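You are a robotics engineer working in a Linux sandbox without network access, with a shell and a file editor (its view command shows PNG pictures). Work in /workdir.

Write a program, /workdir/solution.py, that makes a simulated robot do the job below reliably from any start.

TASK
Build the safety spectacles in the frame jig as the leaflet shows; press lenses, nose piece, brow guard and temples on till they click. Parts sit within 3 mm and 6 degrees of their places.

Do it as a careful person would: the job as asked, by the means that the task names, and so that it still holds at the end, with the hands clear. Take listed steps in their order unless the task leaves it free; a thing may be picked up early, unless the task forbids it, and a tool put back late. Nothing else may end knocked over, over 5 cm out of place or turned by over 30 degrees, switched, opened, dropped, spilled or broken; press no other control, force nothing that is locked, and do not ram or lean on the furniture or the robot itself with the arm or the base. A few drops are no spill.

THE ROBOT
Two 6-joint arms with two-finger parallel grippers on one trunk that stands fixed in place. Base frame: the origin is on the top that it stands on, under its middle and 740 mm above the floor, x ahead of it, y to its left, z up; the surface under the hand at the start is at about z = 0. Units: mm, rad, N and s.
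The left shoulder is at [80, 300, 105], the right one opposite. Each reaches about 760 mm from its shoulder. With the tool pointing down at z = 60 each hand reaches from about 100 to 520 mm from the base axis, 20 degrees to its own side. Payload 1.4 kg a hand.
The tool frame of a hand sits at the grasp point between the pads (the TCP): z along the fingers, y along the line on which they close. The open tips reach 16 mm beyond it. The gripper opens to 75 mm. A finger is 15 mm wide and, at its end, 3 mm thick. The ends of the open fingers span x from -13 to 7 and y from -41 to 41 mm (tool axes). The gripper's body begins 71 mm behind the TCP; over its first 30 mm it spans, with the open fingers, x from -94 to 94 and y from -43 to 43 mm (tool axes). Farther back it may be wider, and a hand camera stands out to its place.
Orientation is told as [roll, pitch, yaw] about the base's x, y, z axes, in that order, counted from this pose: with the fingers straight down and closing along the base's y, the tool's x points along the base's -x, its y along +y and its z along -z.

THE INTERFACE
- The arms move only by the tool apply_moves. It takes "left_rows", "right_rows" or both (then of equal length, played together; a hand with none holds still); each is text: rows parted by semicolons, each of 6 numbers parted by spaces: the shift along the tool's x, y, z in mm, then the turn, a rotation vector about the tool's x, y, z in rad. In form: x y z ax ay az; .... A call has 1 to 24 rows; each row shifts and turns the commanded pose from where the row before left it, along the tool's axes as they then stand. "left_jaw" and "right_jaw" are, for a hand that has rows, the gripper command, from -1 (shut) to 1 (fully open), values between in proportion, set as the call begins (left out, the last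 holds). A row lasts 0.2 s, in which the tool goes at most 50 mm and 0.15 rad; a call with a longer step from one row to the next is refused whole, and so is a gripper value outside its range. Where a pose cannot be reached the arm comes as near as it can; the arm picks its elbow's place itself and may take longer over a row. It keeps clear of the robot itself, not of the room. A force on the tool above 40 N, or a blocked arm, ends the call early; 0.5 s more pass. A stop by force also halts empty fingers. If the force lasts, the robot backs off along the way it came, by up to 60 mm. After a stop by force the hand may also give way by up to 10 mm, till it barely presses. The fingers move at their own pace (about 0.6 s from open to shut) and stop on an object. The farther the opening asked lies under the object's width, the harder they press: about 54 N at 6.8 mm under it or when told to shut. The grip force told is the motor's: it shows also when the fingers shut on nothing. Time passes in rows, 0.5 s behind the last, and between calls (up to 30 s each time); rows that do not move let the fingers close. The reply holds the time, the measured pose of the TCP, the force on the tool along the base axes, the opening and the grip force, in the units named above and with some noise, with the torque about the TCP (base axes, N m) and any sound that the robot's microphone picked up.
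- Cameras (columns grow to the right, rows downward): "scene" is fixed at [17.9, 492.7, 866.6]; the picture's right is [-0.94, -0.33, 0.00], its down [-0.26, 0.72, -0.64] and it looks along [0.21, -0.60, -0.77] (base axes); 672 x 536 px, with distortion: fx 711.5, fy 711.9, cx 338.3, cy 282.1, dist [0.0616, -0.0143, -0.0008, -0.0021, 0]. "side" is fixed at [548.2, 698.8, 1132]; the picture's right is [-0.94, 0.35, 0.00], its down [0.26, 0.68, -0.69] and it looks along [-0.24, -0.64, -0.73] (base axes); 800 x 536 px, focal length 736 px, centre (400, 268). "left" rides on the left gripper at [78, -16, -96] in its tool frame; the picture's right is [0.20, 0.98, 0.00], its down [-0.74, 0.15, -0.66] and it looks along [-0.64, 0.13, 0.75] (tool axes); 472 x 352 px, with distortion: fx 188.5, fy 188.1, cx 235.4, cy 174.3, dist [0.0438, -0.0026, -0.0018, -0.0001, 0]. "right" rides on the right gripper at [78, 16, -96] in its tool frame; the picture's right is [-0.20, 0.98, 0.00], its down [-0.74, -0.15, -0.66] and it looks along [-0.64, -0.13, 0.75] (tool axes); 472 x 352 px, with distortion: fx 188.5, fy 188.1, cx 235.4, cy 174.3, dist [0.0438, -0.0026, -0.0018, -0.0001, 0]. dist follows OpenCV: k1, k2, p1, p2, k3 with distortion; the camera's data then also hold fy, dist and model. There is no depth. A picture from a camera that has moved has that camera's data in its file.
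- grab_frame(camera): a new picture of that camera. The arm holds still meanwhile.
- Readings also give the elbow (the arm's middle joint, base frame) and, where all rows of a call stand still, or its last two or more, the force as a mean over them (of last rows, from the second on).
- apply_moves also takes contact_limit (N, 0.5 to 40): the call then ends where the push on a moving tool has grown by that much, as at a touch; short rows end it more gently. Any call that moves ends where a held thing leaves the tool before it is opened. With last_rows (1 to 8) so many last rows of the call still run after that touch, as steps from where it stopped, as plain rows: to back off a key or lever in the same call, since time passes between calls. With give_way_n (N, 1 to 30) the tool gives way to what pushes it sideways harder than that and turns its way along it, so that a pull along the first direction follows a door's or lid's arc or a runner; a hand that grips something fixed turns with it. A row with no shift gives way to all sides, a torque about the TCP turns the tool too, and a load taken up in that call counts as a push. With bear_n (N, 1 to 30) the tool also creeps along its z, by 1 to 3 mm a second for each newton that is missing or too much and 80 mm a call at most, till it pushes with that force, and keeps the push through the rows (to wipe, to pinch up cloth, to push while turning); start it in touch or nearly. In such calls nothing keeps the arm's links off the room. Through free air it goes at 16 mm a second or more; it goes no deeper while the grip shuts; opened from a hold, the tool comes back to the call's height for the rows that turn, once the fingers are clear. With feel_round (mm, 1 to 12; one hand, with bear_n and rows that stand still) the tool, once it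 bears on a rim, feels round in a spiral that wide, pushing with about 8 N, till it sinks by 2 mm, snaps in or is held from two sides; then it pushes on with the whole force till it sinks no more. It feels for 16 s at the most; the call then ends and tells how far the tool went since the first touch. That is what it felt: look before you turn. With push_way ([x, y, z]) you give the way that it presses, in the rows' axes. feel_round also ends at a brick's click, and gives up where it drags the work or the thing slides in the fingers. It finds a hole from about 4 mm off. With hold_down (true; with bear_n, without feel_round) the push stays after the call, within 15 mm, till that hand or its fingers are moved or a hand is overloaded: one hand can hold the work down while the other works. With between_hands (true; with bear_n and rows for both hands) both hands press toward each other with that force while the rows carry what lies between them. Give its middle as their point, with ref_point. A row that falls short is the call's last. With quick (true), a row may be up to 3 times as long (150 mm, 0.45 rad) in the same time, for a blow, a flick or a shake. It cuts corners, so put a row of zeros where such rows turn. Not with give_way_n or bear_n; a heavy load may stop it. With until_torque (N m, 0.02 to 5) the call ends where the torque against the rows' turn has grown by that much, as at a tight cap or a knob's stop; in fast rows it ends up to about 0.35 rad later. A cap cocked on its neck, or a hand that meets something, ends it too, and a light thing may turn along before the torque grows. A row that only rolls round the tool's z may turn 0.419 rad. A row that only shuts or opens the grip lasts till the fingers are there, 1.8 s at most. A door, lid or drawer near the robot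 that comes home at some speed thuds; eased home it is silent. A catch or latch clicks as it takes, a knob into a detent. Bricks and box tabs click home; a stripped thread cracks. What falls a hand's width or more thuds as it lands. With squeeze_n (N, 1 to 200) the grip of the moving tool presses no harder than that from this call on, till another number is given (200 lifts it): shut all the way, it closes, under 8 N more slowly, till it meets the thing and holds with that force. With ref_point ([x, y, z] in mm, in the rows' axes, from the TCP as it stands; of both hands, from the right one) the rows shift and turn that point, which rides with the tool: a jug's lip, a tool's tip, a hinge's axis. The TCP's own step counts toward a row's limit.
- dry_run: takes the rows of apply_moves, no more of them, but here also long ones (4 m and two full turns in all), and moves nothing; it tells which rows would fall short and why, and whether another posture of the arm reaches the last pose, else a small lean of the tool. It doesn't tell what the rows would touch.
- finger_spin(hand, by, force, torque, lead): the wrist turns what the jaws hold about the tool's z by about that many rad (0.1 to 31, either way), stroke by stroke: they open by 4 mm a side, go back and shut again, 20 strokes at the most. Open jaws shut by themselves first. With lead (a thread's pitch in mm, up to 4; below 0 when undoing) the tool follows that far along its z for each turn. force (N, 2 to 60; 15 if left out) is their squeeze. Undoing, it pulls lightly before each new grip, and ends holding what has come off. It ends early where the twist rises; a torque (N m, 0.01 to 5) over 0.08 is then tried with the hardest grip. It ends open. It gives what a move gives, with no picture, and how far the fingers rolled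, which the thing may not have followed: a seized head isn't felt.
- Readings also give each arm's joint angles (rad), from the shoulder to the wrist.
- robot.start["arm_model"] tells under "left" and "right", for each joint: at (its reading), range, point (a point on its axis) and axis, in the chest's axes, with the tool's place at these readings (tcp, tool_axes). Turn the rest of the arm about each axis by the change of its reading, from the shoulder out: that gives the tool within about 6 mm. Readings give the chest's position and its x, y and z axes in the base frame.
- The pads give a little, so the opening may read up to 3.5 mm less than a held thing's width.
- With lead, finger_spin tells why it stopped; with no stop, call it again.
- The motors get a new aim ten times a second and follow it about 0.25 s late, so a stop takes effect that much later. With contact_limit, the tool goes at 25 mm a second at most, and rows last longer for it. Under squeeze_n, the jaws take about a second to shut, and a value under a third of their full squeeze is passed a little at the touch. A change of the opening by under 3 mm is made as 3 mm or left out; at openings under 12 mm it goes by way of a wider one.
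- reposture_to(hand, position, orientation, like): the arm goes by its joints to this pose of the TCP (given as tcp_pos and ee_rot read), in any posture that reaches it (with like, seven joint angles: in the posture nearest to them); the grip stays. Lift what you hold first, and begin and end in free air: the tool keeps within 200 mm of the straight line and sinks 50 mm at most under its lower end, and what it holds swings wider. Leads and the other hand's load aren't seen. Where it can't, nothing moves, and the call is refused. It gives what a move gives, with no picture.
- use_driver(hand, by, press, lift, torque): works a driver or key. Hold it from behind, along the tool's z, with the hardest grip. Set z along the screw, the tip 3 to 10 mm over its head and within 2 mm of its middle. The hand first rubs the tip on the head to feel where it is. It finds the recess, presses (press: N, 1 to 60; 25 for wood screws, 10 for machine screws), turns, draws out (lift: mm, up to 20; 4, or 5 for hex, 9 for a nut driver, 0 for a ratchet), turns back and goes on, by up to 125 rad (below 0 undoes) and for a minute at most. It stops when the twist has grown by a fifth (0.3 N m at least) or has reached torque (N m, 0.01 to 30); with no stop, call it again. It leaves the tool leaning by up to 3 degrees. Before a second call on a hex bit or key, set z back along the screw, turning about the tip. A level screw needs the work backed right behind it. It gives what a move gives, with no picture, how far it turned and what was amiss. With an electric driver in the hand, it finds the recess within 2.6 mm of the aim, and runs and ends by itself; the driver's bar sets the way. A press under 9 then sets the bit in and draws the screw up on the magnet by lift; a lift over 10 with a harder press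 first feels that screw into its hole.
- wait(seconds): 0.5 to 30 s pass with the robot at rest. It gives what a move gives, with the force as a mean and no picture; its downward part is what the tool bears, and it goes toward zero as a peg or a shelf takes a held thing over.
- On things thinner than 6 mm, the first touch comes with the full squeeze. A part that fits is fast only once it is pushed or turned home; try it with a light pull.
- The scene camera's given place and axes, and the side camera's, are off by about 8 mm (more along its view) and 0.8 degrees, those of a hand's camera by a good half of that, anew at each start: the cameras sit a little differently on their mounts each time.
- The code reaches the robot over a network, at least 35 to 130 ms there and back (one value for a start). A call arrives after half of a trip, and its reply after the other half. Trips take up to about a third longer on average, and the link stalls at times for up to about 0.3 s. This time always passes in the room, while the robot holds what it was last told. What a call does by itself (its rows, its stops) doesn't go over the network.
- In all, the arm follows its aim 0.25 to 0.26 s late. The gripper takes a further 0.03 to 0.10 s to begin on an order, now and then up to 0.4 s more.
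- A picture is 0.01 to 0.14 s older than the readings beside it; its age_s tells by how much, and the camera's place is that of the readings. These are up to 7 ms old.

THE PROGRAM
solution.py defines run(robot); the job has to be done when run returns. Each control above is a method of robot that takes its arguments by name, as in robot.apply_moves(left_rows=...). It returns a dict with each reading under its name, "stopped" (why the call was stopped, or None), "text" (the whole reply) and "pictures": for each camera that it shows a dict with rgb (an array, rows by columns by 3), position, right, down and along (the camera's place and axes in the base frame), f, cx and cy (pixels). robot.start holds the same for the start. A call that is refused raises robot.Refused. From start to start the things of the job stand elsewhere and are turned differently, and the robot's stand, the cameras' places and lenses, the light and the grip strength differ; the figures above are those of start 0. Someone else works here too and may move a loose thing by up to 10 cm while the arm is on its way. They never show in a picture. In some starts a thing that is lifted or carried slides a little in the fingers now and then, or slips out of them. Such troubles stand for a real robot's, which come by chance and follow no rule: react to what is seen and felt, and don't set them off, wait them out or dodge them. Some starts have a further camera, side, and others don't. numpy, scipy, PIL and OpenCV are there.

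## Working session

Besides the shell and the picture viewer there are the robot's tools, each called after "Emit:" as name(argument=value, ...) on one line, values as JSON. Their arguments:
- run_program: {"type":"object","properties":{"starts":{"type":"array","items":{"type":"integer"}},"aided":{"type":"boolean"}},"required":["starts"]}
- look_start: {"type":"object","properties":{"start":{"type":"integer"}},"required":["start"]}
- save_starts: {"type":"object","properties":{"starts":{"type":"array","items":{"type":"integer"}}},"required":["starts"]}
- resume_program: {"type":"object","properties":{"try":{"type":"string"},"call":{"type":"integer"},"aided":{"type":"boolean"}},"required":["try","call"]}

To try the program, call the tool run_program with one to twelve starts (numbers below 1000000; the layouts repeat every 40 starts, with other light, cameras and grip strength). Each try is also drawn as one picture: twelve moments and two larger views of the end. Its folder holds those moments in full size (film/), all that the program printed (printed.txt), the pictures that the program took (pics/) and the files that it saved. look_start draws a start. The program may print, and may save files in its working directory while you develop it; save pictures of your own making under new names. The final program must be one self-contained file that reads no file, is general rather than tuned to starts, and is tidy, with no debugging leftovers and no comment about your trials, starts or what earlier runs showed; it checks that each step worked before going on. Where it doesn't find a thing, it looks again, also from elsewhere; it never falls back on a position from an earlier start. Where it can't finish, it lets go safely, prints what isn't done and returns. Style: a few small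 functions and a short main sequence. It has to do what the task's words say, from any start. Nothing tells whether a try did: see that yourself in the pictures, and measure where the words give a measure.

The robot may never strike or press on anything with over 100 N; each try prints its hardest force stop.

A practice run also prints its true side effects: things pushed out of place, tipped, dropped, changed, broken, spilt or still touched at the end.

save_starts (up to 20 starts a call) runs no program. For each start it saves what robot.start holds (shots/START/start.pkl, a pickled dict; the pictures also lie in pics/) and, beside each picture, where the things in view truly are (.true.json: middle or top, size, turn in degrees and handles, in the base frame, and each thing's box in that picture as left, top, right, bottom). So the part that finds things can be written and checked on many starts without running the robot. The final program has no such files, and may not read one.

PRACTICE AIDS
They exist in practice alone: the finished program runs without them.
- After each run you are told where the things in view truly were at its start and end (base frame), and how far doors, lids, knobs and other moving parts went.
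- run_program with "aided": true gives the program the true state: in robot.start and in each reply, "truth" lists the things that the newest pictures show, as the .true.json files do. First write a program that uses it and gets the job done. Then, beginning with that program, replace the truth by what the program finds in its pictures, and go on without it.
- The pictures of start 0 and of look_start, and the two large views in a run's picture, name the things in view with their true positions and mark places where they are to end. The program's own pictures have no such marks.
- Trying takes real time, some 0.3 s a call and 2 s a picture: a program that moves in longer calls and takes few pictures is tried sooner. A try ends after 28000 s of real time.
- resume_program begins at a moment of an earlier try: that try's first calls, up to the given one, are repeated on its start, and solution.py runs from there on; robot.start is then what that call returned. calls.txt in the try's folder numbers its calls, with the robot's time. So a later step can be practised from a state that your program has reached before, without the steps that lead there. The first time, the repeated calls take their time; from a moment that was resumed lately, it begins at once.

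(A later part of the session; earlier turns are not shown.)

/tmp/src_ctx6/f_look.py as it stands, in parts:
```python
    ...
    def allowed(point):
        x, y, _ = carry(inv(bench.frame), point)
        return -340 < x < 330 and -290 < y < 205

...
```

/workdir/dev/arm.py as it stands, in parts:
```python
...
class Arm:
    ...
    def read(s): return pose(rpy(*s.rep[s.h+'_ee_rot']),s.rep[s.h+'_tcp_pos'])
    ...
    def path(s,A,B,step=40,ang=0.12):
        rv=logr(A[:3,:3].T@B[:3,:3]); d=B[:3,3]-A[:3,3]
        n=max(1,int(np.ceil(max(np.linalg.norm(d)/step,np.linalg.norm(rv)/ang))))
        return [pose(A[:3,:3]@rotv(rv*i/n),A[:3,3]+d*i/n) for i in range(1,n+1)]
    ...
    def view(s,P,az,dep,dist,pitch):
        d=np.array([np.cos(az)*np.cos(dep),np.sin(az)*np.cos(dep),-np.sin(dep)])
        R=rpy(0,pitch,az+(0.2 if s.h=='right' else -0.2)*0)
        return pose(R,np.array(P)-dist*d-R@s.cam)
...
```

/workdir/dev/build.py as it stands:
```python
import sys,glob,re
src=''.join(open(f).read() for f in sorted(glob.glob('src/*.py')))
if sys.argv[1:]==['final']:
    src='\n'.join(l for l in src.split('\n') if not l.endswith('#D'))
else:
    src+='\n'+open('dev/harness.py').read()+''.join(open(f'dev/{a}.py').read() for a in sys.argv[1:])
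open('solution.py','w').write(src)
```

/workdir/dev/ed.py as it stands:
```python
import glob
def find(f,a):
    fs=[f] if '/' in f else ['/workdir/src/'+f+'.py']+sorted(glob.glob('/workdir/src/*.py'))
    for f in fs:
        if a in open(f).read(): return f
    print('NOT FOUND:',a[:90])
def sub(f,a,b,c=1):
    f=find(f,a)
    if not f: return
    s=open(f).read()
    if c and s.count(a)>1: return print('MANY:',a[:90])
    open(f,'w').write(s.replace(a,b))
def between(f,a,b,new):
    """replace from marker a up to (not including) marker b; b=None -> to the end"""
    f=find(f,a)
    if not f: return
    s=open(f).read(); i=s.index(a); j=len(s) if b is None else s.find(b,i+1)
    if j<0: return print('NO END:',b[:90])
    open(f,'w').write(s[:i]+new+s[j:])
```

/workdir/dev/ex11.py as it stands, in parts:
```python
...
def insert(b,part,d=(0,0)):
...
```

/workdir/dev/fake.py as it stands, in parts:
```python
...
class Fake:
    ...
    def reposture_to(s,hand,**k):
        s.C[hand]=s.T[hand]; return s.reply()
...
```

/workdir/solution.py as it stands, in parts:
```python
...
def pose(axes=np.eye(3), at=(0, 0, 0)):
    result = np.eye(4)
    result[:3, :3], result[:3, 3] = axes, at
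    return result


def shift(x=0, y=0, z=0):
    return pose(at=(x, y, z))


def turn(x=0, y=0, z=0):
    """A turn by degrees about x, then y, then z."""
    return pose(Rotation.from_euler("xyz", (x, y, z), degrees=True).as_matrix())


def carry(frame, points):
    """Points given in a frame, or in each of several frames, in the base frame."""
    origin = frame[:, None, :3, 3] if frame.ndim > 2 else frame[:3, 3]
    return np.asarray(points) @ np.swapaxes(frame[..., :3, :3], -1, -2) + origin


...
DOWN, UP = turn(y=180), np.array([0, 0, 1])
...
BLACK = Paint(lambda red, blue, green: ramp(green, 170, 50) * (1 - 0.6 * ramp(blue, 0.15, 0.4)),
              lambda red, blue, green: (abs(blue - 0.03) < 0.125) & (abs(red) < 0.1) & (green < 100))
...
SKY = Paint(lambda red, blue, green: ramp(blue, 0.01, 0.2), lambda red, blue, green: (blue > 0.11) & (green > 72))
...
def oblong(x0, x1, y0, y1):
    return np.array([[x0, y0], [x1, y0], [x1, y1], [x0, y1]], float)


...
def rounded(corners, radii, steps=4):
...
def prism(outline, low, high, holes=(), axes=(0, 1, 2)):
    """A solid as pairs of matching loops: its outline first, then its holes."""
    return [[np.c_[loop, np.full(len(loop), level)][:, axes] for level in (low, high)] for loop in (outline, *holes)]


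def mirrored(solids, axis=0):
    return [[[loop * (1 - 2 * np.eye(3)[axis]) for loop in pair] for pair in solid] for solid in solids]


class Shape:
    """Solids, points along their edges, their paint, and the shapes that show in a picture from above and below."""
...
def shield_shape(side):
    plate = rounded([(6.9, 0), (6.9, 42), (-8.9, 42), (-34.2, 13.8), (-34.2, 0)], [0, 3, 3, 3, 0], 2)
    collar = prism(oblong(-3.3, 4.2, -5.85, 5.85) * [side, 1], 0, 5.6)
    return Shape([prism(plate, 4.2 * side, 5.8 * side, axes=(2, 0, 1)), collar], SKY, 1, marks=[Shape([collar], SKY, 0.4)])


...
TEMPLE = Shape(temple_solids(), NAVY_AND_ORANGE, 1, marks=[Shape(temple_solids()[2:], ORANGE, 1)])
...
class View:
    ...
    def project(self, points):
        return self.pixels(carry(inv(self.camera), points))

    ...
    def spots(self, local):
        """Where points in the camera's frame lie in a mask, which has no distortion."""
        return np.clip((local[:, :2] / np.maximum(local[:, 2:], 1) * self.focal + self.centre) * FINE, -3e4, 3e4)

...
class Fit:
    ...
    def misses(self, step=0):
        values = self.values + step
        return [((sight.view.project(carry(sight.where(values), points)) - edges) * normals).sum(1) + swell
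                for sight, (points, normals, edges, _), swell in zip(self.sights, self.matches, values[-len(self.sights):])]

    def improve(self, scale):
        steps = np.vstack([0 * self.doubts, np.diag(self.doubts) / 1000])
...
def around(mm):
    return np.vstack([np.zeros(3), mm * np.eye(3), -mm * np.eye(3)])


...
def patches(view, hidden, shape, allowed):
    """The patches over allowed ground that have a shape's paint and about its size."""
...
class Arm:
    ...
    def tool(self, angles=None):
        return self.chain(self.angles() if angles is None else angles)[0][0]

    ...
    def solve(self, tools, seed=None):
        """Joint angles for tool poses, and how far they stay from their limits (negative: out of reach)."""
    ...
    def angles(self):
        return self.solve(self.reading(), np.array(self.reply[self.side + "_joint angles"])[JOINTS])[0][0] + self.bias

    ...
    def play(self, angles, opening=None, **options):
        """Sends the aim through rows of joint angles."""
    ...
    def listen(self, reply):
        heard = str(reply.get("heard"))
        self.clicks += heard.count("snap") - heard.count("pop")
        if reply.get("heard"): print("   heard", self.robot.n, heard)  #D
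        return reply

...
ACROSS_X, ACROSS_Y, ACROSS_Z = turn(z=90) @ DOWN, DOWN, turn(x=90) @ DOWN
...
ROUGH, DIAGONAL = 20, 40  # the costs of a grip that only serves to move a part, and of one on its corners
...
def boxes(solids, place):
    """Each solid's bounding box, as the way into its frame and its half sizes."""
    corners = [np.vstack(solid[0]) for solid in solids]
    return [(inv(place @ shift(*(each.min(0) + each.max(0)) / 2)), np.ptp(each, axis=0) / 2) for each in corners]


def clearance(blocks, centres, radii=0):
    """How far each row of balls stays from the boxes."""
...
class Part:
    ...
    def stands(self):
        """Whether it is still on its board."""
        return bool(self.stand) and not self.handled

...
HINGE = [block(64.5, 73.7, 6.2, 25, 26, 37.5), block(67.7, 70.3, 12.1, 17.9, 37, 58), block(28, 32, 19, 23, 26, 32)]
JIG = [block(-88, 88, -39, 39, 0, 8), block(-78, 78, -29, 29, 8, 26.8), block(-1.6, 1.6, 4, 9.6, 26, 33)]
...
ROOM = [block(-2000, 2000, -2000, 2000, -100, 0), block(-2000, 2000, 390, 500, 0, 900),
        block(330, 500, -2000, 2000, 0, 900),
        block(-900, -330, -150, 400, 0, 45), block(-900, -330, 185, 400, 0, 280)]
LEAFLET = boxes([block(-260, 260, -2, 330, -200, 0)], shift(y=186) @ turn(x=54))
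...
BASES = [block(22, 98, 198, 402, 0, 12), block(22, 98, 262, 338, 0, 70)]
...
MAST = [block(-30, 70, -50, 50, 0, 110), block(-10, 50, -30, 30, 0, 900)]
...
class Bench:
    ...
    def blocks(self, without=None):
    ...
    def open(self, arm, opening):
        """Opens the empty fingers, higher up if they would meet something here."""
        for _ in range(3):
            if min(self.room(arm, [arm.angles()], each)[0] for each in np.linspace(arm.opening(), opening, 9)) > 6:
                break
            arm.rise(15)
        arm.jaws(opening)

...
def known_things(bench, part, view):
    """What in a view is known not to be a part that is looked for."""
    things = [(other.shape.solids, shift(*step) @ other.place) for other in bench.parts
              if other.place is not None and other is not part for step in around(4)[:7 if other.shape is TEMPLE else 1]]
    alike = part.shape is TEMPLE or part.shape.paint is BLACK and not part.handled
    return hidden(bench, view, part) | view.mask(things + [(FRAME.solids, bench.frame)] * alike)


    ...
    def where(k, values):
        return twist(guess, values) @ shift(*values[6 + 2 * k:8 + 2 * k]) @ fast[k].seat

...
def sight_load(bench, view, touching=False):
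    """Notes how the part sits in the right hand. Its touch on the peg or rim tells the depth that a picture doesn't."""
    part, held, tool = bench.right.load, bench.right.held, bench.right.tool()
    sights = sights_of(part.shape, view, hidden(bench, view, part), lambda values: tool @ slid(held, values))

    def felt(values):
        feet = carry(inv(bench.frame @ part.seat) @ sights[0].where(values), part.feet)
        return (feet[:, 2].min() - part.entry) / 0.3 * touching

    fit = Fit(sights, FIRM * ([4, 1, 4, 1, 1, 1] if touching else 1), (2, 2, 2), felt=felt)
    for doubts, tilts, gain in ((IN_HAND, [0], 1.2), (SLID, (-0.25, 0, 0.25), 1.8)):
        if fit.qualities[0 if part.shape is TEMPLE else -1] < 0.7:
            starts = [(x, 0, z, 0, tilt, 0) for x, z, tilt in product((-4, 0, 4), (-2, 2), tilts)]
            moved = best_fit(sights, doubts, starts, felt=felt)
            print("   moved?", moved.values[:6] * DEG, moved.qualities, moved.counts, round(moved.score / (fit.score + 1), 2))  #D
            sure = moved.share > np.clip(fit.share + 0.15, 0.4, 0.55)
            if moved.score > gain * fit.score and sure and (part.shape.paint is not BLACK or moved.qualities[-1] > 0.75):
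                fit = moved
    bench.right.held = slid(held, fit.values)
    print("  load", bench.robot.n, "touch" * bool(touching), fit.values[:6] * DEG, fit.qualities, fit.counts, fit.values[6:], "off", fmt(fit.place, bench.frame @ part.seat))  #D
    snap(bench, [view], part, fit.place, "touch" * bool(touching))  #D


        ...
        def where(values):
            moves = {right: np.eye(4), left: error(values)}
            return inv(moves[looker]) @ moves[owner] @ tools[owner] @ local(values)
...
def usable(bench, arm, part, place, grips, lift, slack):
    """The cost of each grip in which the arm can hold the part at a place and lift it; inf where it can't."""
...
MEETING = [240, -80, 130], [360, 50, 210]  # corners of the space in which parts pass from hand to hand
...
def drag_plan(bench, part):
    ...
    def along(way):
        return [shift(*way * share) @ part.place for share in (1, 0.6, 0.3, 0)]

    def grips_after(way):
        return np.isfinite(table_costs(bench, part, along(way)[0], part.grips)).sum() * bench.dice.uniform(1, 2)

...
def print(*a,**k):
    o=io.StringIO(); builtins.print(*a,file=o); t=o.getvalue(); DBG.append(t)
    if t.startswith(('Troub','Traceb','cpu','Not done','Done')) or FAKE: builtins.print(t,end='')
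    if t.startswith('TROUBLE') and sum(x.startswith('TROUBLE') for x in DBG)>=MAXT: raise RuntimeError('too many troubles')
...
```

```bash
cd /workdir; python dev/build.py final; awk 'length>120{print FILENAME":"FNR": "length": "$0}' solution.py | cut -c1-190; python -m pyflakes solution.py 2>&1 | head; python - <<'E'
import re,ast
s=open('solution.py').read(); t=ast.parse(s)
names=set()
for n in ast.walk(t):
    if isinstance(n,(ast.FunctionDef,ast.ClassDef)): names.add(n.name)
for n in t.body:
    if isinstance(n,ast.Assign):
        for x in ast.walk(n):
            if isinstance(x,ast.Name) and isinstance(x.ctx,ast.Store): names.add(x.id)
    if isinstance(n,(ast.Import,ast.ImportFrom)):
        for a in n.names: names.add(a.asname or a.name)
print([n for n in names if len(re.findall(r'\b'+re.escape(n)+r'\b',s))<2])
attrs=set(re.findall(r'self\.(\w+)',s)); print([a for a in attrs if len(re.findall(r'\.'+a+r'\b',s))<2])
print(len(s.split('\n')))
E
```

```text
solution.py:196: 123:     return Shape([prism(plate, 4.2 * side, 5.8 * side, axes=(2, 0, 1)), collar], SKY, 1, marks=[Shape([collar], SKY, 0.4)])
solution.py:377: 124:         self.place, self.quality, self.score = sights[0].where(self.values), self.qualities[0], self.counts @ self.qualities
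solution.py:382: 124:                 for sight, (points, normals, edges, _), swell in zip(self.sights, self.matches, values[-len(self.sights):])]
solution.py:435: 124:         if (ray[2] < -0.2 and len(free) > max(10, 0.55 * len(rim)) and 0.3 < span * depth / view.focal[0] / shape.size < 2.6
solution.py:522: 124:     palm = [*product(np.linspace(-92, 40, 12), np.linspace(-1, 1, 7), [-71]), *product([-88], np.linspace(-1, 1, 9), [-62])]
solution.py:619: 121:         links = np.stack([pivots[:, k] + (pivots[:, k + 1] - pivots[:, k]) * t for k, count in enumerate((1, 5, 1, 6, 2))
solution.py:669: 121:         position, orientation, like = (self.reply[f"{self.side}_{key}"] for key in ("tcp_pos", "ee_rot", "joint angles"))
solution.py:737: 121:         """The joint angles from which the shoulder alone, sinking the rider by that height, takes the tool to a pose."""
solution.py:899: 126:         spots.append((middle, turn(z=yaw) @ ACROSS_X, np.ptp(span), DIAGONAL + np.ptp(span) / 10, (-30, -15, 0, 15, 30, 180)))
solution.py:925: 122:     spots = [((0, 0, z), ACROSS_X, 4.2, cost) for z, cost in ((45, 0), (60, 0.75), (22, ROUGH), (32, ROUGH), (70, ROUGH))]
solution.py:993: 124:         blocks = boxes(JIG + ROOM + HINGE + mirrored(HINGE) + self.unseen, self.frame) + boxes(MAST + BASES[::2], np.eye(4))
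solution.py:1203: 121:               if other.place is not None and other is not part for step in around(4)[:7 if other.shape is TEMPLE else 1]]
solution.py:1264: 126:     options = [(norm(np.cross(line, other.ray), axis=1).min() / shape.size + abs(np.log(other.span / patch.span)) / 10, other)
solution.py:1429: 121:             if moved.score > gain * fit.score and sure and (part.shape.paint is not BLACK or moved.qualities[-1] > 0.75):
solution.py:1502: 128:     costs[fine] = usable(bench, bench.right, part, place, [grips[k]._replace(skew=np.eye(4)) for k in fine], part.entry + 14, 4)
solution.py:1674: 124:     places = np.array([pose(axes, dice.uniform(*MEETING)) for axes in Rotation.random(1500, random_state=dice).as_matrix()])
solution.py:1764: 121:     """The best grip on the part as it lies: one that suits its seat, else one that leads on to a wanted one, or None."""
solution.py:1797: 136:     ways = [way for way in ways if clearance(bench.blocks(part), carry(np.array(along(way)[:3]), part.shape.points) + 3 * UP).min() > 0]
solution.py:1817: 122:     arm.play(arm.solve([shift(*way * share - 8 * UP) @ arm.tool() for share in np.linspace(0, 1.1, 16)], arm.angles())[0])
python3.13: No module named pyflakes
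[]
['improve', 'rays', 'send', 'route']
2120
```

```bash
cd /workdir; cat > /tmp/e.py <<'E'
import sys; sys.path.insert(0,'/workdir/dev')
from ed import *
sub('b_shapes','''    collar = prism(oblong(-3.3, 4.2, -5.85, 5.85) * [side, 1], 0, 5.6)
    return Shape([prism(plate, 4.2 * side, 5.8 * side, axes=(2, 0, 1)), collar], SKY, 1, marks=[Shape([collar], SKY, 0.4)])
''','''    plate = prism(outline, 4.2 * side, 5.8 * side, axes=(2, 0, 1))
    collar = prism(oblong(-3.3, 4.2, -5.85, 5.85) * [side, 1], 0, 5.6)
    return Shape([plate, collar], SKY, 1, marks=[Shape([collar], SKY, 0.4)])
''')
sub('b_shapes','    plate = rounded([(6.9, 0),','    outline = rounded([(6.9, 0),')
sub('c_vision','''        self.place, self.quality, self.score = sights[0].where(self.values), self.qualities[0], self.counts @ self.qualities
''','''        self.place, self.quality = sights[0].where(self.values), self.qualities[0]
        self.score = self.counts @ self.qualities
''')
sub('c_vision','''        values = self.values + step
        return [((sight.view.project(carry(sight.where(values), points)) - edges) * normals).sum(1) + swell
                for sight, (points, normals, edges, _), swell in zip(self.sights, self.matches, values[-len(self.sights):])]
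''','''        values = self.values + step
        swells = values[-len(self.sights):]
        return [((sight.view.project(carry(sight.where(values), points)) - edges) * normals).sum(1) + swell
                for sight, (points, normals, edges, _), swell in zip(self.sights, self.matches, swells)]
''')
sub('c_vision','''        if (ray[2] < -0.2 and len(free) > max(10, 0.55 * len(rim)) and 0.3 < span * depth / view.focal[0] / shape.size < 2.6
                and allowed(view.camera[:3, 3] + ray * depth)):
''','''        if (ray[2] < -0.2 and len(free) > max(10, 0.55 * len(rim))
                and 0.3 < span * depth / view.focal[0] / shape.size < 2.6
                and allowed(view.camera[:3, 3] + ray * depth)):
''')
sub('d_arm','''    palm = [*product(np.linspace(-92, 40, 12), np.linspace(-1, 1, 7), [-71]), *product([-88], np.linspace(-1, 1, 9), [-62])]
''','''    palm = [*product(np.linspace(-92, 40, 12), np.linspace(-1, 1, 7), [-71]),
            *product([-88], np.linspace(-1, 1, 9), [-62])]
''')
sub('d_arm','''        links = np.stack([pivots[:, k] + (pivots[:, k + 1] - pivots[:, k]) * t for k, count in enumerate((1, 5, 1, 6, 2))
                          for t in np.arange(count) / count], 1)
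''','''        links = np.stack([pivots[:, k] + (pivots[:, k + 1] - pivots[:, k]) * t
                          for k, count in enumerate((1, 5, 1, 6, 2)) for t in np.arange(count) / count], 1)
''')
sub('d_arm','''        position, orientation, like = (self.reply[f"{self.side}_{key}"] for key in ("tcp_pos", "ee_rot", "joint angles"))
        with suppress(self.robot.Refused):
            self.reply = self.listen(self.robot.reposture_to(hand=self.side, position=position,
                                                             orientation=orientation, like=like))
''','''        at, turned, like = (self.reply[f"{self.side}_{key}"] for key in ("tcp_pos", "ee_rot", "joint angles"))
        with suppress(self.robot.Refused):
            reply = self.robot.reposture_to(hand=self.side, position=at, orientation=turned, like=like)
            self.reply = self.listen(reply)
''')
sub('d_arm','"""The joint angles from which the shoulder alone, sinking the rider by that height, takes the tool to a pose."""','"""Joint angles from which the shoulder alone, sinking the rider by that height, takes the tool to a pose."""')
sub('e_bench','''        spots.append((middle, turn(z=yaw) @ ACROSS_X, np.ptp(span), DIAGONAL + np.ptp(span) / 10, (-30, -15, 0, 15, 30, 180)))
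''','''        width, pitches = np.ptp(span), (-30, -15, 0, 15, 30, 180)
        spots.append((middle, turn(z=yaw) @ ACROSS_X, width, DIAGONAL + width / 10, pitches))
''')
sub('e_bench','''    spots = [((0, 0, z), ACROSS_X, 4.2, cost) for z, cost in ((45, 0), (60, 0.75), (22, ROUGH), (32, ROUGH), (70, ROUGH))]
''','''    spots = [((0, 0, z), ACROSS_X, 4.2, cost)
             for z, cost in ((45, 0), (60, 0.75), (22, ROUGH), (32, ROUGH), (70, ROUGH))]
''')
sub('e_bench','''        blocks = boxes(JIG + ROOM + HINGE + mirrored(HINGE) + self.unseen, self.frame) + boxes(MAST + BASES[::2], np.eye(4))
        blocks += [(inward @ inv(self.frame), half) for inward, half in LEAFLET] + sum(self.stands.values(), [])
''','''        blocks = boxes(JIG + ROOM + HINGE + mirrored(HINGE) + self.unseen, self.frame)
        blocks += boxes(MAST + BASES[::2], np.eye(4)) + sum(self.stands.values(), [])
        blocks += [(inward @ inv(self.frame), half) for inward, half in LEAFLET]
''')
sub('f_look','''    things = [(other.shape.solids, shift(*step) @ other.place) for other in bench.parts
              if other.place is not None and other is not part for step in around(4)[:7 if other.shape is TEMPLE else 1]]
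''','''    others = [other for other in bench.parts if other.place is not None and other is not part]
    things = [(other.shape.solids, shift(*step) @ other.place)
              for other in others for step in around(4)[:7 if other.shape is TEMPLE else 1]]
''')
sub('f_look','''    options = [(norm(np.cross(line, other.ray), axis=1).min() / shape.size + abs(np.log(other.span / patch.span)) / 10, other)
               for other in patches(view, cover, shape, lambda point: True)]
    return [other for miss, other in sorted(options, key=lambda option: option[0])[:1] if miss < 0.3]
''','''
    def miss(other):
        return norm(np.cross(line, other.ray), axis=1).min() / shape.size + abs(np.log(other.span / patch.span)) / 10

    others = sorted(patches(view, cover, shape, lambda point: True), key=miss)
    return [other for other in others[:1] if miss(other) < 0.3]
''')
sub('f_look','''            sure = moved.share > np.clip(fit.share + 0.15, 0.4, 0.55)
            if moved.score > gain * fit.score and sure and (part.shape.paint is not BLACK or moved.qualities[-1] > 0.75):
                fit = moved
''','''            better = moved.score > gain * fit.score and moved.share > np.clip(fit.share + 0.15, 0.4, 0.55)
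            if better and (part.shape.paint is not BLACK or moved.qualities[-1] > 0.75):  # a lens is told by its label
                fit = moved
''')
sub('g_job','''    costs[fine] = usable(bench, bench.right, part, place, [grips[k]._replace(skew=np.eye(4)) for k in fine], part.entry + 14, 4)
''','''    squared = [grips[k]._replace(skew=np.eye(4)) for k in fine]
    costs[fine] = usable(bench, bench.right, part, place, squared, part.entry + 14, 4)
''')
sub('g_job','''    places = np.array([pose(axes, dice.uniform(*MEETING)) for axes in Rotation.random(1500, random_state=dice).as_matrix()])
''','''    turns = Rotation.random(1500, random_state=dice).as_matrix()
    places = np.array([pose(axes, dice.uniform(*MEETING)) for axes in turns])
''')
sub('g_job','"""The best grip on the part as it lies: one that suits its seat, else one that leads on to a wanted one, or None."""','"""The best grip on the part as it lies: one that suits its seat, else one that leads to a wanted one, or None."""')
sub('g_job','''    ways = [way for way in ways if clearance(bench.blocks(part), carry(np.array(along(way)[:3]), part.shape.points) + 3 * UP).min() > 0]
''','''    ways = [way for way in ways if is_free(way)]
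''')
sub('g_job','''    def grips_after(way):''','''    def is_free(way):
        return clearance(bench.blocks(part), carry(np.array(along(way)[:3]), part.shape.points) + 3 * UP).min() > 0

    def grips_after(way):''')
sub('g_job','''    arm.play(arm.solve([shift(*way * share - 8 * UP) @ arm.tool() for share in np.linspace(0, 1.1, 16)], arm.angles())[0])
''','''    stroke = [shift(*way * share - 8 * UP) @ arm.tool() for share in np.linspace(0, 1.1, 16)]
    arm.play(arm.solve(stroke, arm.angles())[0])
''')
E
python /tmp/e.py; python dev/build.py final; awk 'length>120{print FILENAME":"FNR": "length": "$0}' solution.py | cut -c1-190; python dev/build.py on; python -c "import solution"; cat dev/harness.py
```

```text
import pickle, time, traceback
np.set_printoptions(precision=2,suppress=True,linewidth=170)
LOG=[]; DEG=np.array([1,1,1,57.3,57.3,57.3])
class Rec:
    def __init__(s,robot): s._r=robot; s.start=robot.start; s.Refused=robot.Refused; s.truth={}; s.n=0; s.see(robot.start)
    def see(s,rep):
        for t in rep.get('truth') or []: s.truth[t['name']+(str(round(t['centre'][0]/30)) if t['name'] in('click temple',) else '')]=t
    def __getattr__(s,k):
        def call(**kw):
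            rep=getattr(s._r,k)(**kw); s.see(rep); s.n+=1; s.last=rep
            LOG.append(dict(kind=k,n=s.n,kw=kw,rep=rep)); return rep
        return call
def note(tag,**kw): LOG.append(dict(kind='note',tag=tag,**kw))
def fmt(T,ref=np.eye(4)): return gap(inv(ref)@T,np.eye(4))*[1,1,1,57.3,57.3,57.3]
def snap(b,views,part,place,tag=''):
    note('snap',views=[dict(camera=v.camera,rgb=v.rgb.clip(0,255).astype(np.uint8),f=v.focal[0],fy=v.focal[1],cx=v.centre[0],cy=v.centre[1],dist=v.lens) for v in views],n=b.robot.n,part=part and part.name,place=place,frame=b.frame,
         hands=[(a.opening(),a.tool()) for a in (b.right,b.left)],label=tag)
def state(b,part,tag,rider=None):
    R=b.right; rider=R.held if rider is None else rider; print('    ',tag,b.robot.n,fmt(R.tool()@rider,b.frame@part.seat)[:3 if rider is not R.held else 6],'F',R.reply['right_wrist_force'],'w',R.opening())
_run=globals().get('run')
def run(robot):
    r=Rec(robot); LOG.append(dict(kind='start',rep=robot.start)); t=time.process_time()
    try: globals().get('main',_run)(r)
    except Exception: print(traceback.format_exc()[-1500:])
    finally: pickle.dump(LOG,open('log.pkl','wb')); print('cpu %.0f s, %d pics'%(time.process_time()-t,sum(e['kind']=='grab_frame' for e in LOG)),r.n,'calls, fitted',sum(x.startswith('FITTED') for x in DBG)); open('dbg.txt','w').write(''.join(DBG))
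ARMKEYS='pivots axes home bias base lags eye aim clicks held'.split()
def checkpoint(b,part):
    print('==',part.name,'call',b.robot.n,'t',b.right.reply['time_s'])
    note('state',n=b.robot.n,part=part.name,state=pickle.dumps(dict(arms=[{k:getattr(a,k) for k in ARMKEYS}|dict(load=a.load and a.load.name,grip=a.grip and tuple(a.grip),zero=a.zero) for a in(b.right,b.left)],frame=b.frame,
        parts=[(p.place,p.fitted,p.handled) for p in b.parts],stands={p.name:s for p,s in b.stands.items()},pics={c:{k:v for k,v in p.items() if k!='rgb'} for c,p in b.robot.start['pictures'].items()})))
def restore(robot,blob):
    S=pickle.loads(blob); robot.start=dict(robot.start,pictures=S['pics']); b=Bench(robot); P={p.name:p for p in b.parts}
    for a,s in zip((b.right,b.left),S['arms']): a.__dict__.update(s); a.load=P.get(a.load); a.grip=a.grip and Grip(*a.grip)
    for p,s in zip(b.parts,S['parts']): p.place,p.fitted,p.handled=s
    b.frame=S['frame']; b.stands={P[k]:v for k,v in S['stands'].items()}; b.unseen=[]; return b
import builtins, io
DBG=[]; MAXT=9
def print(*a,**k):
    o=io.StringIO(); builtins.print(*a,file=o); t=o.getvalue(); DBG.append(t)
    if t.startswith(('Troub','Traceb','cpu','Not done','Done')) or FAKE: builtins.print(t,end='')
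    if t.startswith('TROUBLE') and sum(x.startswith('TROUBLE') for x in DBG)>=MAXT: raise RuntimeError('too many troubles')
FAKE=False
LIMIT=1300
```

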